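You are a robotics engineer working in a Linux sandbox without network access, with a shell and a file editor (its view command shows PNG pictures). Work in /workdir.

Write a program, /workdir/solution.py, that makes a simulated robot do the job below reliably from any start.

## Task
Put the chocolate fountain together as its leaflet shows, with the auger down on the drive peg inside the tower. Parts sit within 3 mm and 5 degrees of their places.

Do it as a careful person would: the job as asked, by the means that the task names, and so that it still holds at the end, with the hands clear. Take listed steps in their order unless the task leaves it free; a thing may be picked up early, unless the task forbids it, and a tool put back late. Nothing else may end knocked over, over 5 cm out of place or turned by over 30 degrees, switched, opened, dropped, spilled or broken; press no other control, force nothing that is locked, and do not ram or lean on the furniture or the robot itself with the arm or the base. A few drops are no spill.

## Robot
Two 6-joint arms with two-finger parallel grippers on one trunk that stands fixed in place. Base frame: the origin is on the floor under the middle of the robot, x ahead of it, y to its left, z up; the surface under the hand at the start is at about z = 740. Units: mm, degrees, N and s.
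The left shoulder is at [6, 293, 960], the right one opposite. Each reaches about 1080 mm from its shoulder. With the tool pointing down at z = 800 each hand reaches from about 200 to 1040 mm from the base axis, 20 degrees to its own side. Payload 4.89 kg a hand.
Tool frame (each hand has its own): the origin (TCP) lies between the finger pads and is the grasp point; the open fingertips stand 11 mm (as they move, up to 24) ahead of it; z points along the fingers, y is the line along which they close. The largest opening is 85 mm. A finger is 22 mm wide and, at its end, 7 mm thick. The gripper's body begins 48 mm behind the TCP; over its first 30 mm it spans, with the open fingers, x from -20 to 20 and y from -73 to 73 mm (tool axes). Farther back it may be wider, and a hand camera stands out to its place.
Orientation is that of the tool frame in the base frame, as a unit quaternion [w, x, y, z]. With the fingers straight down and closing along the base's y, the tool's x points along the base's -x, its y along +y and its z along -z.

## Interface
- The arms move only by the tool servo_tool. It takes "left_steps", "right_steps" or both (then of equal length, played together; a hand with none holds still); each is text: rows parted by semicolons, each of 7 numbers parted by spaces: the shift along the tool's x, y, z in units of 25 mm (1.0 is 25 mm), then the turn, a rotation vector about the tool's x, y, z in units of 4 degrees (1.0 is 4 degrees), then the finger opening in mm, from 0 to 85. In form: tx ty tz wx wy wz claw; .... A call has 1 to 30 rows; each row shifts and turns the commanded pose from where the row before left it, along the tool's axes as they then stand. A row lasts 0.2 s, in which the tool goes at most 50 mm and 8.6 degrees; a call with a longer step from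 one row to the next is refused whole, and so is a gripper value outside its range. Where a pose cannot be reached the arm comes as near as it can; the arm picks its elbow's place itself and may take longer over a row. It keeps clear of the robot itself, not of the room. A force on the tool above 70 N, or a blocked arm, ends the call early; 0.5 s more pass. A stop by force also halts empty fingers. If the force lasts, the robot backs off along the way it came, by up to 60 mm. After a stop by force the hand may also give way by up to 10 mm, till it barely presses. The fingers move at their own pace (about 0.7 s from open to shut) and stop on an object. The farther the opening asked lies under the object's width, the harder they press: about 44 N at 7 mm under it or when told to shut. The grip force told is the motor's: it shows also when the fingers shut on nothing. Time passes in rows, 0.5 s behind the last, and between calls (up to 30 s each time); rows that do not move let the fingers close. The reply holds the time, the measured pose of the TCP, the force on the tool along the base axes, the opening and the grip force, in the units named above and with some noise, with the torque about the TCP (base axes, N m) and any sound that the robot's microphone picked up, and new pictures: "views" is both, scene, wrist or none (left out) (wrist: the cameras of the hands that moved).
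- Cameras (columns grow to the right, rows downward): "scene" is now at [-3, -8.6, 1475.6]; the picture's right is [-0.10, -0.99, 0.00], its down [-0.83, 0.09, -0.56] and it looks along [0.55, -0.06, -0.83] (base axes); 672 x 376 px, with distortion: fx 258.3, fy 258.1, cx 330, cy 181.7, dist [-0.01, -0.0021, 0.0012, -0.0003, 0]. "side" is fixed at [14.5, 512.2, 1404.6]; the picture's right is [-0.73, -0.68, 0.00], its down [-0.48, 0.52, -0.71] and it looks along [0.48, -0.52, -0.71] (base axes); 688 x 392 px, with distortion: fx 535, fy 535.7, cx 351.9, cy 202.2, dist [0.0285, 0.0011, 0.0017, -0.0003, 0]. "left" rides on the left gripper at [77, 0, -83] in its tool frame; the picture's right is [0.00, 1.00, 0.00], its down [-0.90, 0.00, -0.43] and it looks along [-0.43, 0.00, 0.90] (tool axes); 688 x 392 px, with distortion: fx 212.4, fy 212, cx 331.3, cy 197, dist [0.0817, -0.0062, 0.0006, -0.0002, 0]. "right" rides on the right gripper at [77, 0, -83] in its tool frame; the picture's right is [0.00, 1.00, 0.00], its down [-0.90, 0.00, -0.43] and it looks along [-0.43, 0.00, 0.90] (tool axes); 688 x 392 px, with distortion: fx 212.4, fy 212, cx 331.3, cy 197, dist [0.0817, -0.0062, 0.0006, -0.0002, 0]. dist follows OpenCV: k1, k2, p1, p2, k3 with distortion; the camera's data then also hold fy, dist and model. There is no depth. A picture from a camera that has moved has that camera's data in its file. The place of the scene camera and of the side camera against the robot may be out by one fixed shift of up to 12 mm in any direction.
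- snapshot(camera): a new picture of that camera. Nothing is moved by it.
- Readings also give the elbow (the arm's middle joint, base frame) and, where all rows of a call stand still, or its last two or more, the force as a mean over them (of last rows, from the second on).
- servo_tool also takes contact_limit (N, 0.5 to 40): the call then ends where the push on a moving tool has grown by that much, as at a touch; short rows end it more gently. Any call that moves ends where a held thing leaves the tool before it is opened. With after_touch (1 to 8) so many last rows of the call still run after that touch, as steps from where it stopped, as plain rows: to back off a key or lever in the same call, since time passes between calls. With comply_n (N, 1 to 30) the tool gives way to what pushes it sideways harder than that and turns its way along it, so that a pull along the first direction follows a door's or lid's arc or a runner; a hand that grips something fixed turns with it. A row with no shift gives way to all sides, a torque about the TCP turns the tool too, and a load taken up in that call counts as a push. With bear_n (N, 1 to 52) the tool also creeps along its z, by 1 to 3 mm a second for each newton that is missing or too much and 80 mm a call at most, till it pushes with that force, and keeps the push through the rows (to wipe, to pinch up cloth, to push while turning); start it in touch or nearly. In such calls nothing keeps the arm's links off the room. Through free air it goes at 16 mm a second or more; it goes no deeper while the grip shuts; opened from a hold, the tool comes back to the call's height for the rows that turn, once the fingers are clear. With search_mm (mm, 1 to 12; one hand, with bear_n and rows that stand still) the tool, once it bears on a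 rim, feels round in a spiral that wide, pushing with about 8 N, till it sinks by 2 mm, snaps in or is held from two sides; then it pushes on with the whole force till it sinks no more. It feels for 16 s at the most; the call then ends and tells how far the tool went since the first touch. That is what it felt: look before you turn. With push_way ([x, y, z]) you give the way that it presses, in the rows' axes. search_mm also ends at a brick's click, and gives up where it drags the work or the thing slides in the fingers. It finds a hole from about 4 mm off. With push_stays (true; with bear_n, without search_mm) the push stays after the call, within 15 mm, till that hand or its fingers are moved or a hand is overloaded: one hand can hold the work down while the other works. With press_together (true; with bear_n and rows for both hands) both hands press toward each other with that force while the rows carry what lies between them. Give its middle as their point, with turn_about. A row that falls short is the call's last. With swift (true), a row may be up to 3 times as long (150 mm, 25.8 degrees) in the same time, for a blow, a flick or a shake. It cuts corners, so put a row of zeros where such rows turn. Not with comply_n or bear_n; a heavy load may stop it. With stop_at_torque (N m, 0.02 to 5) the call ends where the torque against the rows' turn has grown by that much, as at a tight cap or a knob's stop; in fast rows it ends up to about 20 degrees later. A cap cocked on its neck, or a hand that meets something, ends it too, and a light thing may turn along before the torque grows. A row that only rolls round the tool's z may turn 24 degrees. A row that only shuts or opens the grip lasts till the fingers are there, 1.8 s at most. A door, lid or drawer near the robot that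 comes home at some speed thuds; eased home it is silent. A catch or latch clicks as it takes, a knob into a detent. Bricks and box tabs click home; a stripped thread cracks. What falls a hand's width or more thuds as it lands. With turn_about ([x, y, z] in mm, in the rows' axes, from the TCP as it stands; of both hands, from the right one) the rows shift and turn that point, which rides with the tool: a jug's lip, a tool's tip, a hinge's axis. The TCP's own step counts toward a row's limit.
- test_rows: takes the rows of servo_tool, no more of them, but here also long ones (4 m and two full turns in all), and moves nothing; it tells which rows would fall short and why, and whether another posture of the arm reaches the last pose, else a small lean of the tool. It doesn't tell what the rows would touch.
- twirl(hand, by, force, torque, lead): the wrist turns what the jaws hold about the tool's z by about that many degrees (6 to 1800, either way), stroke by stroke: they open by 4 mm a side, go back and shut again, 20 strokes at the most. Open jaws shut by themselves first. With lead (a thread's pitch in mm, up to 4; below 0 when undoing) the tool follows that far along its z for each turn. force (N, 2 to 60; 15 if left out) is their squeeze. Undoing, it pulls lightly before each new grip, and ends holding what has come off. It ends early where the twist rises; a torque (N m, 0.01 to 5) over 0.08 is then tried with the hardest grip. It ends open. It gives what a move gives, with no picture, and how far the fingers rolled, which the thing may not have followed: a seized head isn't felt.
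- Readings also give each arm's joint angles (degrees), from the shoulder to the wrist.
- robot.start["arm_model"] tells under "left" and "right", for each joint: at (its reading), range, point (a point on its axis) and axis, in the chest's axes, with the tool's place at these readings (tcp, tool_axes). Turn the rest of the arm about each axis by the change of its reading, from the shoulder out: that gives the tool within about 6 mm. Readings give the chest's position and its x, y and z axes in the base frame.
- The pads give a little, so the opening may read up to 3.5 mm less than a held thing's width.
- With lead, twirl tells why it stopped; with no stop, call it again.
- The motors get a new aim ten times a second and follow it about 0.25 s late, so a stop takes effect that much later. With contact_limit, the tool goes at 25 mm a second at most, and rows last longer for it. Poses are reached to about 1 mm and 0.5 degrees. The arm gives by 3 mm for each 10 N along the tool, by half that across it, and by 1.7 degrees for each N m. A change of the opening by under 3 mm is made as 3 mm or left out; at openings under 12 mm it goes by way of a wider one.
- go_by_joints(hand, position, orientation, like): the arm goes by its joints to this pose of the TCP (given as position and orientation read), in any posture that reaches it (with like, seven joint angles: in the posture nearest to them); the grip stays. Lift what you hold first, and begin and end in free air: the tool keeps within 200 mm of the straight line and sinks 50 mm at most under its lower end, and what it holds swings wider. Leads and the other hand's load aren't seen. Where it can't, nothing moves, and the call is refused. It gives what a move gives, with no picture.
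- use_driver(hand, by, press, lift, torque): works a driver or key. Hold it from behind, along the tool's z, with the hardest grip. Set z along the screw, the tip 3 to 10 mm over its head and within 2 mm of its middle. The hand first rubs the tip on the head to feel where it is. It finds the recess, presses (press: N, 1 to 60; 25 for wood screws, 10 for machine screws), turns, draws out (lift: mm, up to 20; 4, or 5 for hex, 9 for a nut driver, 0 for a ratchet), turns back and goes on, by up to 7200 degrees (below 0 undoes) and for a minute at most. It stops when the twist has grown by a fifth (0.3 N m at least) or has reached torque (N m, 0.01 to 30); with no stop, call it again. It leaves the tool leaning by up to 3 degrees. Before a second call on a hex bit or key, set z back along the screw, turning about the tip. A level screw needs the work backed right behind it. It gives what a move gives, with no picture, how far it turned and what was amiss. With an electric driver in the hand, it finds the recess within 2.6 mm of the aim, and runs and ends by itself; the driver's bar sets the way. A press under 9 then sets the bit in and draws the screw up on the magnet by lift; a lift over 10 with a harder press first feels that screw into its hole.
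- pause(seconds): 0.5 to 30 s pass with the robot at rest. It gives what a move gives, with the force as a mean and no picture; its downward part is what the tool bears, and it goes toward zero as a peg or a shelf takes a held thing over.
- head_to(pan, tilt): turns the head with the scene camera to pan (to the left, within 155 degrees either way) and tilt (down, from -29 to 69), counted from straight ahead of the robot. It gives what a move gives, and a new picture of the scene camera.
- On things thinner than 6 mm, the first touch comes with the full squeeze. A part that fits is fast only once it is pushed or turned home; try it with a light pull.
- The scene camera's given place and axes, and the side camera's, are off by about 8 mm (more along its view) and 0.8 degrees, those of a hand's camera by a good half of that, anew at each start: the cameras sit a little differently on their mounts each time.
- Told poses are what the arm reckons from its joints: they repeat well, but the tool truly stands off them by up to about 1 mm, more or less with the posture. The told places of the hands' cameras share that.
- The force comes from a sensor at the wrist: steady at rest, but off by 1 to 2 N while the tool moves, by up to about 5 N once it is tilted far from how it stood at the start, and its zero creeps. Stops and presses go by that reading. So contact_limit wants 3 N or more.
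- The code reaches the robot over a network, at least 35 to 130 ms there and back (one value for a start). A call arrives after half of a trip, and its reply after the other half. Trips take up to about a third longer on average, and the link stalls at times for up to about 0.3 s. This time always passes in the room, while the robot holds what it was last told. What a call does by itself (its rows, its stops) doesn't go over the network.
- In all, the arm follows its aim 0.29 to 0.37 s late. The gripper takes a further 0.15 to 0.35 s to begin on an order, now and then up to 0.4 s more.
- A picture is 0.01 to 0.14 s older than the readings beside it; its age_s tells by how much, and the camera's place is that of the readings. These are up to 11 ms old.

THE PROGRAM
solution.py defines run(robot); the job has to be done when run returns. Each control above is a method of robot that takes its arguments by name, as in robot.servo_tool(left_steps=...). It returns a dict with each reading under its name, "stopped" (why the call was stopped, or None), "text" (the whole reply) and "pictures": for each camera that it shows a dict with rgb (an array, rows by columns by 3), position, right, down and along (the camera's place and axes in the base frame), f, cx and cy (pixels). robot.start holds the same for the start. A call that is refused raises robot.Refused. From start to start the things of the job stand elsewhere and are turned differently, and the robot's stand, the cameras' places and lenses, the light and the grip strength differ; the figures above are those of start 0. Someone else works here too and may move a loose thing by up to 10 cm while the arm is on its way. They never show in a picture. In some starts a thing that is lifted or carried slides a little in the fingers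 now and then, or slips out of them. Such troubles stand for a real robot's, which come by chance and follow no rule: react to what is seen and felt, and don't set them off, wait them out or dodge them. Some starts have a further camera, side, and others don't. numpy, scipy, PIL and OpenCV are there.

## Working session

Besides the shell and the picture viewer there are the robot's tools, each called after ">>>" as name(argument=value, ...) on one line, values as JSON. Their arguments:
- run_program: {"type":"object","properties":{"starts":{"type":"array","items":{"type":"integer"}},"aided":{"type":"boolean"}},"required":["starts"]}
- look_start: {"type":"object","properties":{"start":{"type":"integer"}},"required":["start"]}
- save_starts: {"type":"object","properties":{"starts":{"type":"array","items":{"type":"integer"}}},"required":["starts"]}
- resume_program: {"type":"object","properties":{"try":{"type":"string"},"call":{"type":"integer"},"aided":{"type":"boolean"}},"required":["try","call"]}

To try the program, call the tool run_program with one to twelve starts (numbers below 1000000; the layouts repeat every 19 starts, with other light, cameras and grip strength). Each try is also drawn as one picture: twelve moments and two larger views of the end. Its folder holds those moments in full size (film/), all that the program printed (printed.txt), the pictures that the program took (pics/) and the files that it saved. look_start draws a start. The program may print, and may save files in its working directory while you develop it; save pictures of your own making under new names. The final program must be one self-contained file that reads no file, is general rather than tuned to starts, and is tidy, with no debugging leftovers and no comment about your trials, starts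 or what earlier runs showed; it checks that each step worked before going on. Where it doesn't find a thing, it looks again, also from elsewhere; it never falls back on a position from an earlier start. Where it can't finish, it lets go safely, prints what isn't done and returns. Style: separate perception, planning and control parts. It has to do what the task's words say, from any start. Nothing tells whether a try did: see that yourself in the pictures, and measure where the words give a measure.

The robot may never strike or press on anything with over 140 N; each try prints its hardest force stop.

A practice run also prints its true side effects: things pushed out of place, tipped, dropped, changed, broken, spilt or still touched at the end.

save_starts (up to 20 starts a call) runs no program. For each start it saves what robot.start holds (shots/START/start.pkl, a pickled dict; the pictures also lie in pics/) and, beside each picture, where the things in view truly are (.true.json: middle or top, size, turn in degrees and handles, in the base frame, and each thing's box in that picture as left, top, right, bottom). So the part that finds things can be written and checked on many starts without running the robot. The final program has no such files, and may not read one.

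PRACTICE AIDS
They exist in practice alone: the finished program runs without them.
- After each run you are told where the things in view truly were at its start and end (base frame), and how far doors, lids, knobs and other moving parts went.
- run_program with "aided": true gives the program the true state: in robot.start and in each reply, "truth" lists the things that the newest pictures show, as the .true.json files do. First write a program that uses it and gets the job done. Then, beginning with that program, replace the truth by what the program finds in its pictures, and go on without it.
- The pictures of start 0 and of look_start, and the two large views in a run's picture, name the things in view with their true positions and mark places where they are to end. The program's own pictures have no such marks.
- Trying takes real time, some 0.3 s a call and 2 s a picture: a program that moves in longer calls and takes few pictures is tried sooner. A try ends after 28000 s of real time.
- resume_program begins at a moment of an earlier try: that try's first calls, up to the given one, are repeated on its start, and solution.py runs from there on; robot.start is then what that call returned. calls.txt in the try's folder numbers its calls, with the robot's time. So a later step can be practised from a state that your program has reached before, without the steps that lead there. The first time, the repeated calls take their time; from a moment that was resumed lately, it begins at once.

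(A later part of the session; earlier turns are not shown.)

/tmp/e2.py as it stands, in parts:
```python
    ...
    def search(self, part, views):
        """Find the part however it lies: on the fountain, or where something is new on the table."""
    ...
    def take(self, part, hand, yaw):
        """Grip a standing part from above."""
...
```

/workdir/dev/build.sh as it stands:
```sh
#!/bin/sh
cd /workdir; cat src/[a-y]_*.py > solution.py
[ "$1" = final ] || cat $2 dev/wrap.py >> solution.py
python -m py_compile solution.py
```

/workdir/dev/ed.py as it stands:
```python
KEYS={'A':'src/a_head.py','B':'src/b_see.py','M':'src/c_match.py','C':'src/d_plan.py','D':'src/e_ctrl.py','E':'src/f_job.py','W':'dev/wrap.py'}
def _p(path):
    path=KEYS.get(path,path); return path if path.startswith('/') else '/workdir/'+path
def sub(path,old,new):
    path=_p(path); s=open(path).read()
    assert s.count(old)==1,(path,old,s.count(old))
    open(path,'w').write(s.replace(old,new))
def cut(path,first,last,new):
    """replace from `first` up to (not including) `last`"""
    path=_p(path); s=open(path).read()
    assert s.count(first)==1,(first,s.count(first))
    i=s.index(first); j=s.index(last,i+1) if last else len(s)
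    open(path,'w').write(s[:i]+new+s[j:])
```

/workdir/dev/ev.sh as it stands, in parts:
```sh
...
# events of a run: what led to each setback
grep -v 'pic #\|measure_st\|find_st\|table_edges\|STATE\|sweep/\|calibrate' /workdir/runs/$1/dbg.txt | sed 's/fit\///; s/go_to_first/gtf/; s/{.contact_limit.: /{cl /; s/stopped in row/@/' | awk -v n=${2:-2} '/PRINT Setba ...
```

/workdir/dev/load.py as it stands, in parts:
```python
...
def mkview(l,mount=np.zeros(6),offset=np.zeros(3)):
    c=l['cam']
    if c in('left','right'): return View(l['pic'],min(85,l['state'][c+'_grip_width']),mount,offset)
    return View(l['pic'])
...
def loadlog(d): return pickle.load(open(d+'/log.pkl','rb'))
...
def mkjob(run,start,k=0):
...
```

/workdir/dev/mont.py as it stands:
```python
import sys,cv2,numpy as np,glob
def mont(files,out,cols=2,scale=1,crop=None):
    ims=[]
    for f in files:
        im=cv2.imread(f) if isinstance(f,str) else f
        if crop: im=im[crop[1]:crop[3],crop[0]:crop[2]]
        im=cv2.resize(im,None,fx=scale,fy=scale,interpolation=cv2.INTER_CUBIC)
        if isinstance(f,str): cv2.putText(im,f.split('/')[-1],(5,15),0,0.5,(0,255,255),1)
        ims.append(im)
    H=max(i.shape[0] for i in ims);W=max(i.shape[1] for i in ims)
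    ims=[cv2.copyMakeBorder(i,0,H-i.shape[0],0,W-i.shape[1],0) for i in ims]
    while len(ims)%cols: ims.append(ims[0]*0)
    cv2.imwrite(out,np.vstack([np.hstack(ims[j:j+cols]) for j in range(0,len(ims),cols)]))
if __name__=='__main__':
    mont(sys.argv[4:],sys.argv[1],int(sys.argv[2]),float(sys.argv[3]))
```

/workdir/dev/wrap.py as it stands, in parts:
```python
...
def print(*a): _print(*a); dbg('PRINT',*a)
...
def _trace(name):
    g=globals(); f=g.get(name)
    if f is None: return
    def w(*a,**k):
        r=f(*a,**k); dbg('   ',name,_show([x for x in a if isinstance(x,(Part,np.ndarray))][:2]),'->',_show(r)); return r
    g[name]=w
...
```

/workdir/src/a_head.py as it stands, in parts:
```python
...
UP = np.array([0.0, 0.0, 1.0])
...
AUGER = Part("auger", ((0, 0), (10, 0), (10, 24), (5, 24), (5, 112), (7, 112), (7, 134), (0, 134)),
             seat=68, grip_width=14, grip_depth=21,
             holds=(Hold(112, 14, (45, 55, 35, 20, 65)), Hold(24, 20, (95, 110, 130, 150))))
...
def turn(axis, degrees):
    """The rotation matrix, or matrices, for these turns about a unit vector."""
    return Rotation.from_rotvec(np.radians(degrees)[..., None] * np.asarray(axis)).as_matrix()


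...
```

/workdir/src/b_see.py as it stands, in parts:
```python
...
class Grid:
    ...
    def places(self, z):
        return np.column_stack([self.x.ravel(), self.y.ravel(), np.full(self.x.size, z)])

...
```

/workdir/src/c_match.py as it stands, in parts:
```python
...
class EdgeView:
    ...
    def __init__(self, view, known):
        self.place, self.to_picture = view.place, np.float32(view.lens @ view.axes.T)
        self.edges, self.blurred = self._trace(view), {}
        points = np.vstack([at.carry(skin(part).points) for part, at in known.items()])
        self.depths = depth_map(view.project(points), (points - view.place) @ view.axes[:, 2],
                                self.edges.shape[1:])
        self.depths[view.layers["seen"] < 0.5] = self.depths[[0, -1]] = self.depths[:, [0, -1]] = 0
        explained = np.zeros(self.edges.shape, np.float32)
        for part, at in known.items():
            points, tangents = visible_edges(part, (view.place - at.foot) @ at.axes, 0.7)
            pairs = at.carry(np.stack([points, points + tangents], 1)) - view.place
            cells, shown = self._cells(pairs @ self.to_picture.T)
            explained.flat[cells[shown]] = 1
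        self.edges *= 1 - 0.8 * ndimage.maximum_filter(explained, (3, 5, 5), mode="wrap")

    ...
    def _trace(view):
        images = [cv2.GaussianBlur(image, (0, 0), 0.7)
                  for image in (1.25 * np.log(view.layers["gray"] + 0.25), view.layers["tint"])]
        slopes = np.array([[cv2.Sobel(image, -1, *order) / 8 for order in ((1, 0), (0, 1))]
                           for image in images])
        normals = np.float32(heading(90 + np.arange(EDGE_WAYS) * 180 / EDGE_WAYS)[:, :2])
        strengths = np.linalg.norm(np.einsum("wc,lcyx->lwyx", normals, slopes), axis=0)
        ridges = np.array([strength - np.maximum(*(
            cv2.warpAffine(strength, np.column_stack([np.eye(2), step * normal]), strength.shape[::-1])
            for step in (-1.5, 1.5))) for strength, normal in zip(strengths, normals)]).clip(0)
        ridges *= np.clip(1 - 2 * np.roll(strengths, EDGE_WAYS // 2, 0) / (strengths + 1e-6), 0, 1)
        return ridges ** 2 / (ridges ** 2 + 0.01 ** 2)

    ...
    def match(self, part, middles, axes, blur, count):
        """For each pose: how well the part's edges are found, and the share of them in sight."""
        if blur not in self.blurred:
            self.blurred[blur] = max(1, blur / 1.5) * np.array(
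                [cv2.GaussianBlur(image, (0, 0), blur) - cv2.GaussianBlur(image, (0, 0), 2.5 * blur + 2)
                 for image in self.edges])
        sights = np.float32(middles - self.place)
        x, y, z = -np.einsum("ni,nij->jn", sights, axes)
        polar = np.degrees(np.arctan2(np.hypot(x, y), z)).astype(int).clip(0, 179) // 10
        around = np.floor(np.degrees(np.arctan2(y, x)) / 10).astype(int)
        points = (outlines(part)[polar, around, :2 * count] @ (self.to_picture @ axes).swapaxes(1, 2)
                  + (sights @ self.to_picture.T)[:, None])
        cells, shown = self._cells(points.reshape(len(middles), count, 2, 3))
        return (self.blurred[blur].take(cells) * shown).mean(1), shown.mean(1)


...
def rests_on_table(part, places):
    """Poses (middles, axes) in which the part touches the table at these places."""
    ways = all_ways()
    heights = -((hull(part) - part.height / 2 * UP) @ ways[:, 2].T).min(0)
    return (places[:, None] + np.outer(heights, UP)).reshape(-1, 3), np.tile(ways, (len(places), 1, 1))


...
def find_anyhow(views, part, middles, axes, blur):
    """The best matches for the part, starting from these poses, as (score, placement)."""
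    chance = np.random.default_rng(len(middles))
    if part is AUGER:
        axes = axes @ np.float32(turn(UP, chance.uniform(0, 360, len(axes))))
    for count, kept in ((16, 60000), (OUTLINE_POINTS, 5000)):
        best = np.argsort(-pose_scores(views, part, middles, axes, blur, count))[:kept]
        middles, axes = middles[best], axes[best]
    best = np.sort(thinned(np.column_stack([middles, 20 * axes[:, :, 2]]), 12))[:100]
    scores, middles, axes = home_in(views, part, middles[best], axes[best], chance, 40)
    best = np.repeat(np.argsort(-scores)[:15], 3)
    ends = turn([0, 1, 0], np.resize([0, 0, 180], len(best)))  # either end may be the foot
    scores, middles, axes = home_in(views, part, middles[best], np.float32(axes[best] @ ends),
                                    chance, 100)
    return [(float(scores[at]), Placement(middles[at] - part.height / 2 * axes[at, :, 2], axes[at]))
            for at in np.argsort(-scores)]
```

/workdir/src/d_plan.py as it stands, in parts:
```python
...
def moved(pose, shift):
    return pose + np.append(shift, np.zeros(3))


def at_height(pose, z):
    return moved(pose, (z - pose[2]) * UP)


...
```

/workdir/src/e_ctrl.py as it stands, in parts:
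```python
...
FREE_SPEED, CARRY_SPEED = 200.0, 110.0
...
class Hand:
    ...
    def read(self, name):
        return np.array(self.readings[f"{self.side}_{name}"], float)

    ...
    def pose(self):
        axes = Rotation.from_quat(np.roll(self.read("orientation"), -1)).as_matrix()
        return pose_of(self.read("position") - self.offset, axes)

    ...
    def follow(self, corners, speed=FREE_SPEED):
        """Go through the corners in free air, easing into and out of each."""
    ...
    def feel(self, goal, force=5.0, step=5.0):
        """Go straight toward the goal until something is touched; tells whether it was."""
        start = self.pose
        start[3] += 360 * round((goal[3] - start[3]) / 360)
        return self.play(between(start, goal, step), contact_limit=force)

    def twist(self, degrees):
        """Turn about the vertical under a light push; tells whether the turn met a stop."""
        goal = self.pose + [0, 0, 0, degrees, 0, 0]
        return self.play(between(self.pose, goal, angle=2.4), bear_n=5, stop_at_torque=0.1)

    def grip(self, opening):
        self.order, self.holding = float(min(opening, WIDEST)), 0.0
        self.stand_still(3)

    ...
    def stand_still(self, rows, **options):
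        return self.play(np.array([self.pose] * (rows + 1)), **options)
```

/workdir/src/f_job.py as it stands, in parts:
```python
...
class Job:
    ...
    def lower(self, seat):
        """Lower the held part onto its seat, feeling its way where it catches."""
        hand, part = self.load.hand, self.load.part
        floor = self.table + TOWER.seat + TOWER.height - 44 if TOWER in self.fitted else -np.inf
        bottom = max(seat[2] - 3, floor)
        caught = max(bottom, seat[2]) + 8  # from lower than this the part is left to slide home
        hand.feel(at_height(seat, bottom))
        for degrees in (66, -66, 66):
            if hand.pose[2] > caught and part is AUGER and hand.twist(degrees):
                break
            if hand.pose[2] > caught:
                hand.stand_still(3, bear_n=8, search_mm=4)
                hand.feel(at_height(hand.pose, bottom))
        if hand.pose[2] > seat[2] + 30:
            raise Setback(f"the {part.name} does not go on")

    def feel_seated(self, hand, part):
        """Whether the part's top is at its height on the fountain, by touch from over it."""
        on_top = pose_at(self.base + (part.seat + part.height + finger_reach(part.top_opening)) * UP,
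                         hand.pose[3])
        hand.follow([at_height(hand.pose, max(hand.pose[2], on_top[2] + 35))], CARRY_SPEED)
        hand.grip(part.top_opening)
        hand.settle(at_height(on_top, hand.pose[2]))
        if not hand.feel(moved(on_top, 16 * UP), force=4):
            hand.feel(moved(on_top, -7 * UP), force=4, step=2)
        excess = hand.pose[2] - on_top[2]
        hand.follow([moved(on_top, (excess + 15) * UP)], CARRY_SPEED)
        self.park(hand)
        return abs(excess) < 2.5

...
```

```bash
cd /workdir; for r in runs/01[2367]_*; do awk -v r=$r '/clasp\/grip/{c=$0} /lower\//{ if(!done){ if(n==0){split(c,a,"]"); printf "%s grip %s\n",r,substr(a[1],length(a[1])-5)}; n++; print "     ",substr($0,1,150)} } /let_go/{if(n)done=1}' $r/dbg.txt | sed 's/fit\/lower\///; s/{.contact_limit.: 5.0}//; s/stopped in row/@/' | cut -c1-125; done 2>/dev/null | head -90
```

```text
runs/012_start15 grip  876.4
      168 t 303.7 feel l  [586.4, -61.2, 957.2] w 13.9 F [-0.7, -0.5, 1.3] [-0.12, -0.1, -0.01]  @ 12 (left han
      169 t 309.2 twist l {'bear_n': 5, 'stop_at_torque': 0.1} [586.3, -60.7, 944.5] w 13.9 F [0.7, -0.2, -0.1] [-0.01, 0.06,
runs/012_start5 grip  870.1
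      115 t 218.4 feel l  [582.1, -29.2, 942.1] w 13.7 F [-0.4, -3.6, 0.6] [-0.19, -0.22, 0.01]   
runs/013_start100 grip  877.2
      116 t 217.3 feel l  [584.0, -31.5, 945.1] w 13.4 F [-0.2, -0.5, 0.3] [0.01, 0.0, 0.0]  @ 13 (left hand): 
runs/013_start101 grip  886.3
      85 t 135.7 feel l  [441.8, 16.6, 957.4] w 14.0 F [-0.8, -0.2, 1.1] [0.12, -0.07, 0.0]  @ 12 (left hand): 
      86 t 140.4 twist l {'bear_n': 5, 'stop_at_torque': 0.1} [441.9, 17.4, 944.3] w 14.0 F [-0.3, 0.3, 0.7] [-0.03, -0.13, -
runs/013_start102 grip  875.3
      87 t 132.5 feel r  [490.5, 12.3, 956.1] w 14.0 F [0.5, -0.5, 1.0] [0.06, 0.07, 0.02]  @ 12 (right hand): 
      88 t 136.0 twist r {'bear_n': 5, 'stop_at_torque': 0.1} [490.3, 12.4, 943.2] w 14.0 F [1.0, -0.1, 0.9] [0.07, 0.06, -0.
runs/013_start103 grip  882.5
      85 t 127.1 feel r  [574.0, -77.6, 963.7] w 14.0 F [0.4, 0.3, 1.6] [-0.01, 0.02, 0.01]  @ 10 (right hand):
      86 t 131.9 twist r {'bear_n': 5, 'stop_at_torque': 0.1} [573.3, -77.1, 951.1] w 14.0 F [0.7, 1.0, 0.9] [0.06, -0.14, -0
runs/013_start104 grip  877.2
      161 t 324.5 feel r  [540.2, -59.2, 957.8] w 13.9 F [0.2, -2.1, 2.0] [0.06, -0.08, 0.02]  @ 12 (right hand
      162 t 327.8 twist r {'bear_n': 5, 'stop_at_torque': 0.1} [539.4, -59.2, 950.6] w 13.9 F [-0.5, -0.4, 0.8] [-0.01, -0.14
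runs/013_start105 grip  877.0
      85 t 140.4 feel l  [493.8, 18.8, 959.1] w 13.6 F [0.5, -0.2, 1.6] [0.01, 0.02, 0.01]  @ 12 (left hand): t
      86 t 144.2 twist l {'bear_n': 5, 'stop_at_torque': 0.1} [494.3, 18.6, 948.9] w 13.6 F [0.2, -0.2, 0.7] [-0.02, -0.01, -
runs/013_start106 grip  877.3
      87 t 138.3 feel r  [556.8, 17.3, 945.5] w 14.0 F [0.5, -0.4, 0.5] [-0.03, -0.01, 0.0]  @ 13 (right hand):
runs/013_start107 grip  876.0
      86 t 142.1 feel r  [504.7, -75.9, 962.5] w 13.7 F [0.3, 0.0, 2.3] [0.12, -0.01, 0.0]  @ 11 (right hand): 
      87 t 145.8 twist r {'bear_n': 5, 'stop_at_torque': 0.1} [504.6, -76.1, 954.5] w 13.7 F [0.6, 0.0, 1.4] [0.07, -0.07, -0
runs/013_start108 grip  877.5
      104 t 172.4 feel l  [545.5, -164.7, 958.2] w 13.5 F [-0.1, -0.2, 0.8] [-0.06, -0.11, -0.02]  @ 12 (left h
      105 t 177.8 twist l {'bear_n': 5, 'stop_at_torque': 0.1} [546.1, -164.7, 948.1] w 13.5 F [0.9, -0.4, 1.4] [0.04, 0.07, 
runs/013_start109 grip  877.7
      88 t 145.1 feel l  [585.4, -40.4, 945.6] w 13.9 F [1.4, -2.0, 0.5] [-0.16, 0.31, 0.01]  @ 13 (left hand):
runs/013_start110 grip  875.8
      163 t 339.1 feel r  [587.0, -62.2, 956.7] w 13.5 F [-0.3, 0.9, 1.1] [0.01, -0.21, 0.01]  @ 12 (right hand
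      164 t 343.7 twist r {'bear_n': 5, 'stop_at_torque': 0.1} [586.8, -62.1, 943.7] w 14.0 F [-0.9, 1.0, 0.4] [-0.01, -0.17,
runs/013_start111 grip  876.5
      86 t 141.7 feel l  [386.8, 16.7, 944.4] w 14.1 F [0.4, -0.4, 4.5] [0.13, 0.08, -0.02]   
runs/016_start0 grip  877.7
      85 t 132.6 feel l  [466.8, 12.9, 958.7] w 13.6 F [0.3, 0.5, 1.1] [-0.06, -0.03, 0.02]  @ 12 (left hand): 
      86 t 138.4 twist l {'bear_n': 5, 'stop_at_torque': 0.1} [466.9, 12.6, 945.9] w 13.6 F [0.8, 0.5, 0.3] [-0.11, 0.06, -0.
runs/016_start10 grip  876.8
      86 t 132.2 feel l  [493.6, 18.7, 957.4] w 14.1 F [0.1, 0.0, 1.7] [0.01, -0.05, 0.0]  @ 12 (left hand): th
      87 t 135.8 twist l {'bear_n': 5, 'stop_at_torque': 0.1} [492.8, 18.4, 946.5] w 13.7 F [1.1, 0.4, 1.5] [-0.09, 0.13, -0.
runs/016_start11 grip  877.0
      85 t 132.5 feel r  [557.6, 16.2, 944.9] w 14.0 F [0.3, 0.7, 1.5] [-0.1, -0.04, -0.03]  @ 13 (right hand):
runs/016_start12 grip  877.1
      85 t 130.8 feel r  [504.2, -78.3, 960.8] w 13.7 F [0.2, -0.6, 1.6] [0.01, -0.17, 0.01]  @ 11 (right hand)
      86 t 134.4 twist r {'bear_n': 5, 'stop_at_torque': 0.1} [504.3, -78.2, 950.3] w 13.7 F [0.0, -0.5, 1.0] [0.07, -0.08, -
runs/016_start14 grip  877.5
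      85 t 134.7 feel l  [585.8, -40.6, 958.3] w 13.9 F [0.0, 0.3, 0.8] [-0.02, -0.01, 0.0]  @ 12 (left hand): 
      86 t 138.4 twist l {'bear_n': 5, 'stop_at_torque': 0.1} [586.1, -40.6, 945.3] w 13.9 F [-0.8, 0.0, 0.4] [-0.02, -0.1, -
runs/016_start3 grip  878.0
      130 t 203.9 feel l  [625.1, 0.5, 959.0] w 13.6 F [-0.2, -0.1, 1.3] [0.01, 0.0, 0.01]  @ 12 (left hand): t
      131 t 209.2 twist l {'bear_n': 5, 'stop_at_torque': 0.1} [624.6, 0.1, 947.2] w 13.6 F [0.6, -0.5, 0.5] [0.0, -0.02, -0.
runs/016_start7 grip  877.0
      85 t 135.8 feel r  [490.8, 12.4, 958.1] w 13.9 F [0.4, -0.1, 0.3] [0.11, -0.06, 0.0]  @ 12 (right hand): 
      86 t 139.5 twist r {'bear_n': 5, 'stop_at_torque': 0.1} [490.5, 12.3, 945.1] w 13.9 F [0.2, 0.0, -0.5] [0.02, -0.05, -0
runs/016_start8 grip  876.1
      85 t 129.2 feel r  [573.0, -77.5, 957.0] w 14.1 F [0.0, -0.1, 0.6] [0.07, -0.02, 0.01]  @ 12 (right hand)
      86 t 134.0 twist r {'bear_n': 5, 'stop_at_torque': 0.1} [572.9, -77.0, 944.2] w 14.1 F [0.6, 0.8, 0.7] [0.02, 0.01, -0.
runs/017_start13 grip  875.5
      112 t 237.7 feel l  [545.3, -162.8, 950.4] w 13.5 F [0.0, 0.1, 1.0] [-0.07, -0.07, 0.02]  @ 13 (left hand
runs/017_start15 grip  877.6
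      137 t 334.9 feel l  [585.7, -61.0, 958.7] w 13.9 F [-0.7, 0.2, 1.1] [-0.02, -0.08, 0.01]  @ 12 (left hand
      138 t 339.3 twist l {'bear_n': 5, 'stop_at_torque': 0.1} [586.0, -60.1, 947.9] w 13.9 F [0.1, -1.0, 0.2] [0.0, 0.01, -0
runs/017_start18 grip  877.2
      88 t 138.8 feel r  [466.8, -29.9, 944.9] w 14.0 F [-0.1, -0.6, 1.2] [0.04, -0.03, 0.0]  @ 13 (right hand)
runs/017_start4 grip  876.2
      146 t 255.6 feel l  [669.6, -50.2, 944.4] w 13.6 F [-0.5, -0.2, 1.3] [-0.09, -0.09, -0.01]  @ 13 (left ha
runs/017_start6 grip  887.5
      86 t 137.9 feel l  [441.4, 18.2, 958.0] w 14.0 F [-0.2, -0.3, 0.6] [0.04, -0.04, 0.01]  @ 12 (left hand):
      87 t 141.2 twist l {'bear_n': 5, 'stop_at_torque': 0.1} [441.7, 18.1, 948.4] w 13.5 F [0.4, -0.2, 0.8] [-0.04, -0.02, -
```

```bash
cd /workdir; cat > /tmp/t6.py <<'E'
exec(open('/workdir/dev/load.py').read())
import resource
def rss(): return resource.getrusage(resource.RUSAGE_SELF).ru_maxrss//1024
run,start=sys.argv[1],int(sys.argv[2])
j=mkjob(run,start); log=loadlog('/workdir/runs/'+run)[:26]
views=[mkview(l,j.hands[l['cam']=='right'].mount,j.hands[l['cam']=='right'].offset) for l in log if 'sweep' in l['tag'] or 'calib' in l['tag']]
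print(len(views),'rss',rss()); t0=time.process_time()
def lf(part,place): print('look',place,'rss',rss(),'cpu %.1f'%(time.process_time()-t0)); return 0.0,None
j.look_for=lf
_r=rests_on_table
def rests_on_table(p,pl): print('places',len(pl)); return _r(p,pl)
try: j.search(AUGER,views)
except Setback as e: print(e)
E
export OMP_NUM_THREADS=1 OPENBLAS_NUM_THREADS=1; python /tmp/t6.py 017_start13 13
```

```text
22 rss 301
places 6567
look [502.79 125.95 752.41] rss 960 cpu 32.6
look [ 545.28 -163.9   819.07] rss 960 cpu 32.6
the auger was not found
```

```bash
cd /workdir; cat > /tmp/e.py <<'E'
exec(open('/workdir/dev/ed.py').read())
sub('M',"self.edges, self.blurred = self._trace(view), {}","self.edges, self.blur, self.blurred = self._trace(view), None, None")
sub('M',"return ridges ** 2 / (ridges ** 2 + 0.01 ** 2)","return np.float16(ridges ** 2 / (ridges ** 2 + 0.01 ** 2))")
cut('M',"        if blur not in self.blurred:","        sights = np.float32(middles - self.place)",'''        if blur != self.blur:
            sharp, dull = (np.array([cv2.GaussianBlur(np.float32(image), (0, 0), sigma)
                                     for image in self.edges]) for sigma in (blur, 2.5 * blur + 2))
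            self.blur, self.blurred = blur, np.float16(max(1, blur / 1.5) * (sharp - dull))
''')
sub('M',"(self.blurred[blur].take(cells) * shown).mean(1)","(np.float32(self.blurred.take(cells)) * shown).mean(1)")
sub('M',"axes = axes @ np.float32(turn(UP, chance.uniform(0, 360, len(axes))))","axes = axes @ chance.choice(np.float32(turn(UP, np.arange(0, 360, 10))), len(axes))")
sub('M','''    return (places[:, None] + np.outer(heights, UP)).reshape(-1, 3), np.tile(ways, (len(places), 1, 1))''','''    middles = np.float32(places)[:, None] + np.float32(np.outer(heights, UP))
    return middles.reshape(-1, 3), np.tile(ways, (len(places), 1, 1))''')
cut('E',"        caught = max(bottom","        if hand.pose[2] > seat[2] + 30",'''        caught = max(bottom, seat[2]) + 8  # from lower than this the part is left to slide home
        hand.feel(at_height(seat, bottom))
        for degrees in (66, -66, 66):
            home = hand.twist(degrees) if part is AUGER else hand.pose[2] < caught
            if home:
                break
            hand.stand_still(3, bear_n=8, search_mm=4)
            hand.feel(at_height(hand.pose, bottom))
''')
E
python /tmp/e.py; export OMP_NUM_THREADS=1 OPENBLAS_NUM_THREADS=1; python /tmp/t6.py 017_start13 13; grep -h -A1 'twist' runs/01[37]*/dbg.txt | grep twist | sed 's/.*0.1}//' | cut -c1-150 | head -30; grep -B3 -A3 'stopped in row 2' runs/017_start13/dbg.txt | cut -c1-200
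```

```text
22 rss 302
places 6567
look [503.95 126.15 751.68] rss 662 cpu 38.0
look [ 545.28 -163.9   819.07] rss 662 cpu 38.0
the auger was not found
 [441.9, 17.4, 944.3] w 14.0 F [-0.3, 0.3, 0.7] [-0.03, -0.13, -0.01]  stopped in row 21 (left hand): the torque grew by the amount ['stopped in row 2
 [490.3, 12.4, 943.2] w 14.0 F [1.0, -0.1, 0.9] [0.07, 0.06, -0.01]  stopped in row 15 (right hand): the torque grew by the amoun ['stopped in row 15 
 [573.3, -77.1, 951.1] w 14.0 F [0.7, 1.0, 0.9] [0.06, -0.14, -0.04]  stopped in row 22 (right hand): the torque grew by the amoun ['stopped in row 22
 [539.4, -59.2, 950.6] w 13.9 F [-0.5, -0.4, 0.8] [-0.01, -0.14, -0.01]  stopped in row 14 (right hand): the torque grew by the amoun ['stopped in row
 [494.3, 18.6, 948.9] w 13.6 F [0.2, -0.2, 0.7] [-0.02, -0.01, -0.02]  stopped in row 16 (left hand): the torque grew by the amount ['stopped in row 1
 [504.6, -76.1, 954.5] w 13.7 F [0.6, 0.0, 1.4] [0.07, -0.07, -0.01]  stopped in row 16 (right hand): the torque grew by the amoun ['stopped in row 16
 [546.1, -164.7, 948.1] w 13.5 F [0.9, -0.4, 1.4] [0.04, 0.07, -0.05]  stopped in row 25 (left hand): the torque grew by the amount ['stopped in row 2
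 [586.8, -62.1, 943.7] w 14.0 F [-0.9, 1.0, 0.4] [-0.01, -0.17, -0.01]  stopped in row 21 (right hand): the torque grew by the amoun ['stopped in row 
 [547.4, -164.5, 944.4] w 13.5 F [0.3, 0.8, 0.6] [-0.09, 0.03, -0.05]  stopped in row 20 (right hand): the torque grew by the amoun ['stopped in row 2
 [586.0, -60.1, 947.9] w 13.9 F [0.1, -1.0, 0.2] [0.0, 0.01, -0.02]  stopped in row 19 (left hand): the torque grew by the amount ['stopped in row 19 
 [441.7, 18.1, 948.4] w 13.5 F [0.4, -0.2, 0.8] [-0.04, -0.02, -0.02]  stopped in row 14 (left hand): the torque grew by the amount ['stopped in row 1
    pic #49
    measure_standing (bowl,[ 545.28 -163.9   739.07]) -> ([ 545.29 -163.73  740.02],1.00)
194 t 418.3 fit/lower/feel r {'contact_limit': 5.0} [547.6, -164.8, 957.1] w 13.9 F [0.7, 0.9, 1.1] [-0.12, -0.03, 0.01]  stopped in row 12 (right hand): the force on the tool change 
195 t 423.2 fit/lower/twist r {'bear_n': 5, 'stop_at_torque': 0.1} [547.4, -164.5, 944.4] w 13.5 F [0.3, 0.8, 0.6] [-0.09, 0.03, -0.05]  stopped in row 20 (right hand): the torque grew by the amoun ['
196 t 425.4 fit/let_go/grip r  [547.4, -164.5, 944.4] w 35.6 F [0.3, 0.6, 0.2]    
197 t 427.3 fit/w/feel_seated/follow r  [547.7, -164.4, 1000.5] w 35.6 F [0.4, 0.2, -0.1]    
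198 t 429.8 w/feel_seated/grip r  [547.8, -164.4, 1000.4] w 0.0 F [0.7, 0.4, -0.2]    
--
447 t 959.6 w/feel_seated/grip r  [546.5, -163.9, 957.0] w 50.2 F [-0.5, 0.0, 0.2]    
448 t 962.1 check_seated/w/feel_seated/feel r {'contact_limit': 4} [546.0, -163.7, 918.7] w 50.2 F [0.2, 0.2, 0.2] [-0.03, 0.04, -0.01]   
449 t 965.3 check_seated/w/feel_seated/feel r {'contact_limit': 4} [547.5, -164.6, 901.0] w 50.8 F [-0.7, -0.3, 1.5] [-0.01, 0.01, -0.02]  stopped in row 12 (right hand): the force on the tool change 
450 t 966.3 check_seated/w/feel_seated/follow r  [546.4, -164.2, 910.5] w 50.2 F [0.2, 0.4, -0.5]   stopped in row 2 (right hand): the held thing left the tool; 
PRINT Setback: stopped in row 2 (right hand): the held thing left the tool; the commanded pose is now the measured one.
451 t 968.6 withdraw/park/rise/follow r  [546.4, -164.5, 999.3] w 50.2 F [-0.4, -0.1, -0.5]    
452 t 972.0 withdraw/park/go_to_first/follow r  [521.1, -544.3, 1080.1] w 84.8 F [0.0, 0.8, 0.1]    
453 t 973.5 withdraw/park/go_to_first/follow l  [519.7, 366.3, 1079.3] w 85.1 F [0.5, 0.7, 0.5]    
```

```bash
cd /workdir; cat > /tmp/e.py <<'E'
exec(open('/workdir/dev/ed.py').read())
sub('E',"        hand.follow([moved(on_top, (excess + 15) * UP)], CARRY_SPEED)\n","        hand.grip(part.top_opening + 10)\n")
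E
python /tmp/e.py; (echo "VICTIMS=['large tier','small tier','crown']; DROPS=1"; cat dev/drop.py) > /tmp/x.py; dev/build.sh dev /tmp/x.py; rm -f runs/01[0-5]*/log.pkl.bak; du -sh runs; df -h /workdir | tail -1
```

```text
5.4G	runs
/dev/vda        252G  6.9G   75G   9% /
```

>>> run_program(starts=[0,1,2,7,8,9,10,11,12,14,16,17], aided=true)

```text
start 0: the program did not end by itself; ended at 311 s after 172 calls; force stops 0; side effects: none; picture: runs/018_start0/film.png
truly, at the start (base frame, mm): chocolate fountain base middle [467.0, 13.0, 787.0], turned -88.0 degrees; white auger middle [480.0, 171.0, 807.0], turned 154.0 degrees; fountain tower middle [638.0, -244.0, 808.0], turned 98.0 degrees; large fountain tier middle [370.0, 243.0, 761.0], turned 88.0 degrees; small fountain tier middle [402.0, -202.0, 758.0], turned 148.0 degrees; fountain crown middle [636.0, -60.0, 754.0], turned 25.0 degrees; drying peg middle [555.0, 170.0, 754.0], turned -90.0 degrees; fountain leaflet middle [818.0, -68.0, 873.0], turned -82.0 degrees
truly, at the end (base frame, mm): chocolate fountain base middle [467.0, 13.0, 787.0], turned -88.0 degrees; white auger middle [467.0, 13.0, 875.0], turned 159.0 degrees; fountain tower middle [586.0, -268.0, 765.0], turned -176.0 degrees; large fountain tier middle [370.0, 243.0, 761.0], turned 88.0 degrees; small fountain tier middle [402.0, -202.0, 758.0], turned 148.0 degrees; fountain crown middle [636.0, -60.0, 754.0], turned 25.0 degrees; piston rod middle [525.0, 480.0, 838.0], turned -90.0 degrees; glaze depositor middle [455.0, 660.0, 842.0], turned -90.0 degrees; coil spring middle [525.0, 420.0, 765.0], turned -90.0 degrees; brass thumb nut middle [435.0, 480.0, 756.0], turned 90.0 degrees;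 white parts board middle [480.0, 450.0, 765.0], turned -90.0 degrees; brass thumb nut middle [435.0, 420.0, 756.0], turned 90.0 degrees; depositor leaflet middle [813.0, 660.0, 873.0], turned -90.0 degrees
Setback: the part slipped out of the fingers.

start 1: the program ran to its end; ended at 669 s after 339 calls; force stops 0; side effects: none; picture: runs/018_start1/film.png
truly, at the start (base frame, mm): chocolate fountain base middle [581.0, -56.0, 787.0], turned 4.0 degrees; white auger middle [759.0, 11.0, 807.0], turned 169.0 degrees; fountain tower middle [734.0, -96.0, 808.0], turned -96.0 degrees; large fountain tier middle [537.0, 231.0, 761.0], turned -146.0 degrees; small fountain tier middle [647.0, -359.0, 758.0], turned -174.0 degrees; fountain crown middle [520.0, -214.0, 754.0], turned -21.0 degrees; drying peg middle [705.0, 120.0, 754.0], turned -90.0 degrees; brass thumb nut middle [585.0, 370.0, 756.0], turned 90.0 degrees; piston rod middle [675.0, 430.0, 838.0], turned -90.0 degrees; coil spring middle [675.0, 370.0, 765.0], turned -90.0 degrees
truly, at the end (base frame, mm): chocolate fountain base middle [581.0, -56.0, 787.0], turned 4.0 degrees; white auger middle [581.0, -56.0, 875.0], turned 132.0 degrees; fountain tower middle [580.0, -57.0, 876.0], turned -81.0 degrees; large fountain tier middle [581.0, -57.0, 861.0], turned -176.0 degrees; small fountain tier middle [581.0, -56.0, 904.0], turned -144.0 degrees; fountain crown middle [580.0, -57.0, 946.0], turned -23.0 degrees; piston rod middle [675.0, 430.0, 838.0], turned -90.0 degrees; brass thumb nut middle [585.0, 430.0, 756.0], turned 90.0 degrees; glaze depositor middle [605.0, 610.0, 842.0], turned -90.0 degrees; brass thumb nut middle [585.0, 370.0, 756.0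], turned 90.0 degrees; white parts board middle [630.0, 400.0, 765.0], turned -90.0 degrees; coil spring middle [675.0, 370.0, 765.0], turned -90.0 degrees
Setback: dropped on purpose.
Setback: the crown is not where it was seen.
The fountain is put together.

start 2: the program ran to its end; ended at 655 s after 320 calls; force stops 0; side effects: none; picture: runs/018_start2/film.png
truly, at the start (base frame, mm): chocolate fountain base middle [578.0, -74.0, 787.0], turned -92.0 degrees; white auger middle [441.0, -1.0, 807.0], turned 54.0 degrees; fountain tower middle [730.0, -180.0, 808.0], turned 119.0 degrees; large fountain tier middle [529.0, 152.0, 761.0], turned -92.0 degrees; small fountain tier middle [526.0, -258.0, 758.0], turned -25.0 degrees; fountain crown middle [694.0, -314.0, 754.0], turned -92.0 degrees; drying peg middle [655.0, 120.0, 754.0], turned -90.0 degrees; fountain leaflet middle [893.0, 47.0, 873.0], turned -88.0 degrees; brass thumb nut middle [535.0, 370.0, 756.0], turned 90.0 degrees; coil spring middle [625.0, 370.0, 765.0], turned -90.0 degrees; piston rod middle [625.0, 430.0, 838.0], turned -90.0 degrees; white parts board middle [580.0, 400.0, 765.0], turned -90.0 degrees
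truly, at the end (base frame, mm): chocolate fountain base middle [578.0, -74.0, 787.0], turned -92.0 degrees; white auger middle [578.0, -74.0, 875.0], turned 35.0 degrees; fountain tower middle [578.0, -74.0, 876.0], turned 119.0 degrees; large fountain tier middle [578.0, -74.0, 861.0], turned -106.0 degrees; small fountain tier middle [579.0, -73.0, 904.0], turned -25.0 degrees; fountain crown middle [579.0, -73.0, 946.0], turned -61.0 degrees; piston rod middle [625.0, 430.0, 838.0], turned -90.0 degrees; brass thumb nut middle [535.0, 430.0, 756.0], turned 90.0 degrees; glaze depositor middle [555.0, 610.0, 842.0], turned -90.0 degrees; brass thumb nut middle [535.0, 370.0, 756.0], turned 90.0 degrees; coil spring middle [625.0, 370.0, 765.0], turned -90.0 degrees; white parts board middle [580.0, 400.0, 765.0], turned -90.0 degrees
Setback: dropped on purpose.
The fountain is put together.

start 7: the program ran to its end; ended at 613 s after 294 calls; force stops 0; side effects: none; picture: runs/018_start7/film.png
truly, at the start (base frame, mm): chocolate fountain base middle [492.0, 13.0, 787.0], turned -88.0 degrees; white auger middle [408.0, -125.0, 807.0], turned -17.0 degrees; fountain tower middle [612.0, -166.0, 808.0], turned -49.0 degrees; large fountain tier middle [409.0, 231.0, 761.0], turned -152.0 degrees; small fountain tier middle [413.0, -242.0, 758.0], turned -143.0 degrees; fountain crown middle [646.0, -65.0, 754.0], turned -33.0 degrees; drying peg middle [555.0, 170.0, 754.0], turned -90.0 degrees; fountain leaflet middle [829.0, -32.0, 873.0], turned -82.0 degrees; piston rod middle [525.0, 480.0, 838.0], turned -90.0 degrees; coil spring middle [525.0, 420.0, 765.0], turned -90.0 degrees
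truly, at the end (base frame, mm): chocolate fountain base middle [492.0, 13.0, 787.0], turned -88.0 degrees; white auger middle [492.0, 13.0, 875.0], turned -19.0 degrees; fountain tower middle [492.0, 13.0, 876.0], turned -34.0 degrees; large fountain tier middle [492.0, 13.0, 861.0], turned -167.0 degrees; small fountain tier middle [492.0, 13.0, 904.0], turned -113.0 degrees; fountain crown middle [492.0, 13.0, 946.0], turned 38.0 degrees; piston rod middle [525.0, 480.0, 838.0], turned -90.0 degrees; glaze depositor middle [455.0, 660.0, 842.0], turned -90.0 degrees; coil spring middle [525.0, 420.0, 765.0], turned -90.0 degrees; brass thumb nut middle [435.0, 480.0, 756.0], turned 90.0 degrees; white parts board middle [480.0, 450.0, 765.0], turned -90.0 degrees; brass thumb nut middle [435.0, 420.0, 756.0], turned 90.0 degrees; depositor leaflet middle [814.0, 660.0, 873.0], turned -90.0 degrees
Setback: dropped on purpose.
The fountain is put together.

start 8: the program ran to its end; ended at 1086 s after 541 calls; force stops 0; side effects: none; picture: runs/018_start8/film.png
truly, at the start (base frame, mm): chocolate fountain base middle [571.0, -76.0, 787.0], turned -90.0 degrees; white auger middle [486.0, -223.0, 807.0], turned 85.0 degrees; fountain tower middle [749.0, -65.0, 808.0], turned -45.0 degrees; large fountain tier middle [487.0, 171.0, 761.0], turned -83.0 degrees; small fountain tier middle [706.0, -352.0, 758.0], turned 157.0 degrees; fountain crown middle [485.0, -316.0, 754.0], turned -152.0 degrees; drying peg middle [655.0, 70.0, 754.0], turned -90.0 degrees; piston rod middle [625.0, 380.0, 838.0], turned -90.0 degrees; brass thumb nut middle [535.0, 320.0, 756.0], turned 90.0 degrees; coil spring middle [625.0, 320.0,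 765.0], turned -90.0 degrees; white parts board middle [580.0, 350.0, 765.0], turned -90.0 degrees; brass thumb nut middle [535.0, 380.0, 756.0], turned 90.0 degrees
truly, at the end (base frame, mm): chocolate fountain base middle [571.0, -77.0, 787.0], turned -90.0 degrees; white auger middle [572.0, -77.0, 875.0], turned 150.0 degrees; fountain tower middle [572.0, -76.0, 876.0], turned -56.0 degrees; large fountain tier middle [572.0, -76.0, 861.0], turned 71.0 degrees; small fountain tier middle [572.0, -77.0, 904.0], turned 168.0 degrees; fountain crown middle [485.0, -316.0, 754.0], turned -152.0 degrees; piston rod middle [625.0, 380.0, 838.0], turned -90.0 degrees; glaze depositor middle [555.0, 560.0, 842.0], turned -90.0 degrees; brass thumb nut middle [535.0, 380.0, 756.0], turned 90.0 degrees; brass thumb nut middle [535.0, 320.0, 756.0], turned 90.0 degrees; white parts board middle [580.0, 350.0, 765.0], turned -90.0 degrees; coil spring middle [625.0, 320.0, 765.0], turned -90.0 degrees; strainer disc middle [510.0, 750.0, 752.0], turned -90.0 degrees
Setback: the part slipped out of the fingers.
Setback: the part slipped out of the fingers.
Setback: the large tier is no longer on its seat.
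Setback: the part slipped out of the fingers.
Setback: the part slipped out of the fingers.

start 9: the program ran to its end; ended at 1104 s after 518 calls; force stops 0; side effects: ftn low was dropped, not set down; ftn tower was dropped, not set down; picture: runs/018_start9/film.png
truly, at the start (base frame, mm): chocolate fountain base middle [577.0, -2.0, 787.0], turned -15.0 degrees; white auger middle [755.0, 14.0, 807.0], turned 152.0 degrees; fountain tower middle [758.0, -164.0, 808.0], turned -45.0 degrees; large fountain tier middle [557.0, 227.0, 761.0], turned -30.0 degrees; small fountain tier middle [482.0, -264.0, 758.0], turned 49.0 degrees; fountain crown middle [608.0, -212.0, 754.0], turned -123.0 degrees; drying peg middle [705.0, 170.0, 754.0], turned -90.0 degrees; brass thumb nut middle [585.0, 420.0, 756.0], turned 90.0 degrees; coil spring middle [675.0, 420.0, 765.0], turned -90.0 degrees; piston rod middle [675.0, 480.0, 838.0], turned -90.0 degrees; white parts board middle [630.0, 450.0, 765.0], turned -90.0 degrees
truly, at the end (base frame, mm): chocolate fountain base middle [577.0, -2.0, 787.0], turned -15.0 degrees; white auger middle [577.0, -2.0, 875.0], turned 105.0 degrees; fountain tower middle [577.0, -2.0, 876.0], turned 62.0 degrees; large fountain tier middle [577.0, -2.0, 861.0], turned -118.0 degrees; small fountain tier middle [482.0, -264.0, 758.0], turned 49.0 degrees; fountain crown middle [608.0, -212.0, 754.0], turned -123.0 degrees; piston rod middle [675.0, 480.0, 838.0], turned -90.0 degrees; glaze depositor middle [605.0, 660.0, 842.0], turned -90.0 degrees; brass thumb nut middle [585.0, 480.0, 756.0], turned 90.0 degrees; brass thumb nut middle [585.0, 420.0, 756.0], turned 90.0 degrees; white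 parts board middle [630.0, 450.0, 765.0], turned -90.0 degrees; coil spring middle [675.0, 420.0, 765.0], turned -90.0 degrees
Setback: the part slipped out of the fingers.
Setback: there is no room to stand the tower up.
Setback: the part slipped out of the fingers.
Setback: dropped on purpose.

start 10: the program ran to its end; ended at 616 s after 310 calls; force stops 0; side effects: none; picture: runs/018_start10/film.png
truly, at the start (base frame, mm): chocolate fountain base middle [494.0, 19.0, 787.0], turned -87.0 degrees; white auger middle [711.0, 198.0, 807.0], turned 0.0 degrees; fountain tower middle [684.0, 51.0, 808.0], turned -107.0 degrees; large fountain tier middle [456.0, 258.0, 761.0], turned -65.0 degrees; small fountain tier middle [486.0, -181.0, 758.0], turned 136.0 degrees; fountain crown middle [557.0, -332.0, 754.0], turned 57.0 degrees; drying peg middle [605.0, 170.0, 754.0], turned -90.0 degrees; piston rod middle [575.0, 480.0, 838.0], turned -90.0 degrees; coil spring middle [575.0, 420.0, 765.0], turned -90.0 degrees; brass thumb nut middle [485.0, 420.0, 756.0], turned 90.0 degrees; white parts board middle [530.0, 450.0, 765.0], turned -90.0 degrees; brass thumb nut middle [485.0, 480.0, 756.0], turned 90.0 degrees
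truly, at the end (base frame, mm): chocolate fountain base middle [494.0, 19.0, 787.0], turned -87.0 degrees; white auger middle [494.0, 19.0, 875.0], turned -21.0 degrees; fountain tower middle [493.0, 19.0, 876.0], turned -107.0 degrees; large fountain tier middle [493.0, 19.0, 861.0], turned -95.0 degrees; small fountain tier middle [493.0, 19.0, 904.0], turned -164.0 degrees; fountain crown middle [557.0, -332.0, 754.0], turned 57.0 degrees; piston rod middle [575.0, 480.0, 838.0], turned -90.0 degrees; glaze depositor middle [505.0, 660.0, 842.0], turned -90.0 degrees; brass thumb nut middle [485.0, 480.0, 756.0], turned 90.0 degrees; coil spring middle [575.0, 420.0, 765.0], turned -90.0 degrees; white parts board middle [530.0, 450.0, 765.0], turned -90.0 degrees; brass thumb nut middle [485.0, 420.0, 756.0], turned 90.0 degrees; depositor leaflet middle [864.0, 660.0, 873.0], turned -90.0 degrees
Setback: dropped on purpose.
Setback: the small tier is not where it was seen.

start 11: the program ran to its end; ended at 494 s after 247 calls; force stops 0; side effects: none; picture: runs/018_start11/film.png
truly, at the start (base frame, mm): chocolate fountain base middle [557.0, 17.0, 787.0], turned -86.0 degrees; white auger middle [717.0, -182.0, 807.0], turned -3.0 degrees; fountain tower middle [767.0, -55.0, 808.0], turned 1.0 degrees; large fountain tier middle [505.0, 271.0, 761.0], turned 117.0 degrees; small fountain tier middle [593.0, -258.0, 758.0], turned 30.0 degrees; fountain crown middle [516.0, -142.0, 754.0], turned 92.0 degrees; drying peg middle [655.0, 170.0, 754.0], turned -90.0 degrees; brass thumb nut middle [535.0, 420.0, 756.0], turned 90.0 degrees; piston rod middle [625.0, 480.0, 838.0], turned -90.0 degrees; coil spring middle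 [625.0, 420.0, 765.0], turned -90.0 degrees; white parts board middle [580.0, 450.0, 765.0], turned -90.0 degrees; brass thumb nut middle [535.0, 480.0, 756.0], turned 90.0 degrees
truly, at the end (base frame, mm): chocolate fountain base middle [557.0, 17.0, 787.0], turned -86.0 degrees; white auger middle [557.0, 17.0, 875.0], turned -18.0 degrees; fountain tower middle [557.0, 16.0, 876.0], turned 16.0 degrees; large fountain tier middle [557.0, 17.0, 861.0], turned 82.0 degrees; small fountain tier middle [557.0, 16.0, 904.0], turned -105.0 degrees; fountain crown middle [514.0, -143.0, 754.0], turned 92.0 degrees; piston rod middle [625.0, 480.0, 838.0], turned -90.0 degrees; glaze depositor middle [555.0, 660.0, 842.0], turned -90.0 degrees; brass thumb nut middle [535.0, 480.0, 756.0], turned 90.0 degrees; brass thumb nut middle [535.0, 420.0, 756.0], turned 90.0 degrees; white parts board middle [580.0, 450.0, 765.0], turned -90.0 degrees; coil spring middle [625.0, 420.0, 765.0], turned -90.0 degrees
Setback: dropped on purpose.

start 12: the program ran to its end; ended at 612 s after 318 calls; force stops 0; side effects: none; picture: runs/018_start12/film.png
truly, at the start (base frame, mm): chocolate fountain base middle [505.0, -79.0, 787.0], turned -89.0 degrees; white auger middle [657.0, -176.0, 807.0], turned -19.0 degrees; fountain tower middle [590.0, -302.0, 808.0], turned 133.0 degrees; large fountain tier middle [454.0, 197.0, 761.0], turned -86.0 degrees; small fountain tier middle [433.0, -262.0, 758.0], turned -151.0 degrees; fountain crown middle [599.0, -421.0, 754.0], turned 123.0 degrees; drying peg middle [605.0, 70.0, 754.0], turned -90.0 degrees
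truly, at the end (base frame, mm): chocolate fountain base middle [505.0, -79.0, 787.0], turned -89.0 degrees; white auger middle [504.0, -79.0, 875.0], turned -30.0 degrees; fountain tower middle [504.0, -78.0, 876.0], turned 163.0 degrees; large fountain tier middle [504.0, -78.0, 861.0], turned -86.0 degrees; small fountain tier middle [504.0, -78.0, 904.0], turned -93.0 degrees; fountain crown middle [599.0, -421.0, 754.0], turned 123.0 degrees; piston rod middle [575.0, 380.0, 838.0], turned -90.0 degrees; glaze depositor middle [505.0, 560.0, 842.0], turned -90.0 degrees; brass thumb nut middle [485.0, 380.0, 756.0], turned 90.0 degrees; coil spring middle [575.0, 320.0, 765.0], turned -90.0 degrees; white parts board middle [530.0, 350.0, 765.0], turned -90.0 degrees; brass thumb nut middle [485.0, 320.0, 756.0], turned 90.0 degrees; depositor leaflet middle [863.0, 560.0, 873.0], turned -90.0 degrees
Setback: the large tier is not where it was seen.
Setback: dropped on purpose.

start 14: the program did not end by itself; ended at 312 s after 176 calls; force stops 0; side effects: none; picture: runs/018_start14/film.png
truly, at the start (base frame, mm): chocolate fountain base middle [585.0, -40.0, 787.0], turned -90.0 degrees; white auger middle [732.0, 97.0, 807.0], turned 68.0 degrees; fountain tower middle [516.0, -221.0, 808.0], turned -2.0 degrees; large fountain tier middle [482.0, 185.0, 761.0], turned -115.0 degrees; small fountain tier middle [629.0, -348.0, 758.0], turned -176.0 degrees; fountain crown middle [663.0, -227.0, 754.0], turned 177.0 degrees; drying peg middle [655.0, 120.0, 754.0], turned -90.0 degrees; fountain leaflet middle [906.0, -13.0, 873.0], turned -89.0 degrees; coil spring middle [625.0, 370.0, 765.0], turned -90.0 degrees
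truly, at the end (base frame, mm): chocolate fountain base middle [585.0, -40.0, 787.0], turned -90.0 degrees; white auger middle [585.0, -40.0, 875.0], turned 99.0 degrees; fountain tower middle [585.0, -40.0, 876.0], turned 13.0 degrees; large fountain tier middle [490.0, 132.0, 761.0], turned -113.0 degrees; small fountain tier middle [629.0, -348.0, 758.0], turned -176.0 degrees; fountain crown middle [663.0, -227.0, 754.0], turned 177.0 degrees; piston rod middle [625.0, 430.0, 838.0], turned -90.0 degrees; glaze depositor middle [555.0, 610.0, 842.0], turned -90.0 degrees; brass thumb nut middle [535.0, 430.0, 756.0], turned 90.0 degrees; brass thumb nut middle [535.0, 370.0, 756.0], turned 90.0 degrees; white parts board middle [580.0, 400.0, 765.0], turned -90.0 degrees; coil spring middle [625.0, 370.0, 765.0], turned -90.0 degrees
Setback: the large tier is not where it was seen.

start 16: the program did not end by itself; ended at 344 s after 191 calls; force stops 0; side effects: none; picture: runs/018_start16/film.png
truly, at the start (base frame, mm): chocolate fountain base middle [387.0, 17.0, 787.0], turned -92.0 degrees; white auger middle [523.0, 108.0, 807.0], turned 124.0 degrees; fountain tower middle [495.0, -315.0, 808.0], turned -58.0 degrees; large fountain tier middle [302.0, 242.0, 761.0], turned -46.0 degrees; small fountain tier middle [323.0, -176.0, 758.0], turned -33.0 degrees; fountain crown middle [400.0, -328.0, 754.0], turned -45.0 degrees; fountain leaflet middle [703.0, -14.0, 873.0], turned -79.0 degrees; drying peg middle [455.0, 170.0, 754.0], turned -90.0 degrees
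truly, at the end (base frame, mm): chocolate fountain base middle [387.0, 17.0, 787.0], turned -92.0 degrees; white auger middle [524.0, 108.0, 807.0], turned 110.0 degrees; fountain tower middle [495.0, -315.0, 808.0], turned -58.0 degrees; large fountain tier middle [302.0, 242.0, 761.0], turned -46.0 degrees; small fountain tier middle [323.0, -176.0, 758.0], turned -33.0 degrees; fountain crown middle [400.0, -328.0, 754.0], turned -45.0 degrees; piston rod middle [425.0, 480.0, 838.0], turned -90.0 degrees; glaze depositor middle [355.0, 660.0, 842.0], turned -90.0 degrees; depositor leaflet middle [713.0, 660.0, 873.0], turned -90.0 degrees; coil spring middle [425.0, 420.0, 765.0], turned -90.0 degrees; white parts board middle [380.0, 450.0, 765.0], turned -90.0 degrees; brass thumb nut middle [335.0, 480.0, 756.0], turned 90.0 degrees; brass thumb nut middle [335.0, 420.0, 756.0], turned 90.0 degrees
Setback: the part slipped out of the fingers.
Setback: the part slipped out of the fingers.

start 17: the program ran to its end; ended at 1104 s after 546 calls; force stops 0; side effects: none; picture: runs/018_start17/film.png
truly, at the start (base frame, mm): chocolate fountain base middle [577.0, -10.0, 787.0], turned 0.0 degrees; white auger middle [780.0, 256.0, 807.0], turned 64.0 degrees; fountain tower middle [641.0, -296.0, 808.0], turned -150.0 degrees; large fountain tier middle [550.0, 195.0, 761.0], turned 119.0 degrees; small fountain tier middle [528.0, -213.0, 758.0], turned -99.0 degrees; fountain crown middle [780.0, -202.0, 754.0], turned 107.0 degrees; drying peg middle [705.0, 170.0, 754.0], turned -90.0 degrees; brass thumb nut middle [585.0, 420.0, 756.0], turned 90.0 degrees; piston rod middle [675.0, 480.0, 838.0], turned -90.0 degrees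; coil spring middle [675.0, 420.0, 765.0], turned -90.0 degrees; white parts board middle [630.0, 450.0, 765.0], turned -90.0 degrees; brass thumb nut middle [585.0, 480.0, 756.0], turned 90.0 degrees
truly, at the end (base frame, mm): chocolate fountain base middle [577.0, -10.0, 787.0], turned 0.0 degrees; white auger middle [577.0, -10.0, 875.0], turned 8.0 degrees; fountain tower middle [577.0, -10.0, 876.0], turned -120.0 degrees; large fountain tier middle [577.0, -10.0, 861.0], turned 97.0 degrees; small fountain tier middle [577.0, -10.0, 904.0], turned -94.0 degrees; fountain crown middle [577.0, -10.0, 946.0], turned -95.0 degrees; piston rod middle [675.0, 480.0, 838.0], turned -90.0 degrees; brass thumb nut middle [585.0, 480.0, 756.0], turned 90.0 degrees; glaze depositor middle [605.0, 660.0, 842.0], turned -90.0 degrees; brass thumb nut middle [585.0, 420.0, 756.0], turned 90.0 degrees; white parts board middle [630.0, 450.0, 765.0], turned -90.0 degrees; coil spring middle [675.0, 420.0, 765.0], turned -90.0 degrees
Setback: the part slipped out of the fingers.
Setback: the part slipped out of the fingers.
Setback: dropped on purpose.
Setback: the part slipped out of the fingers.
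The fountain is put together.
```

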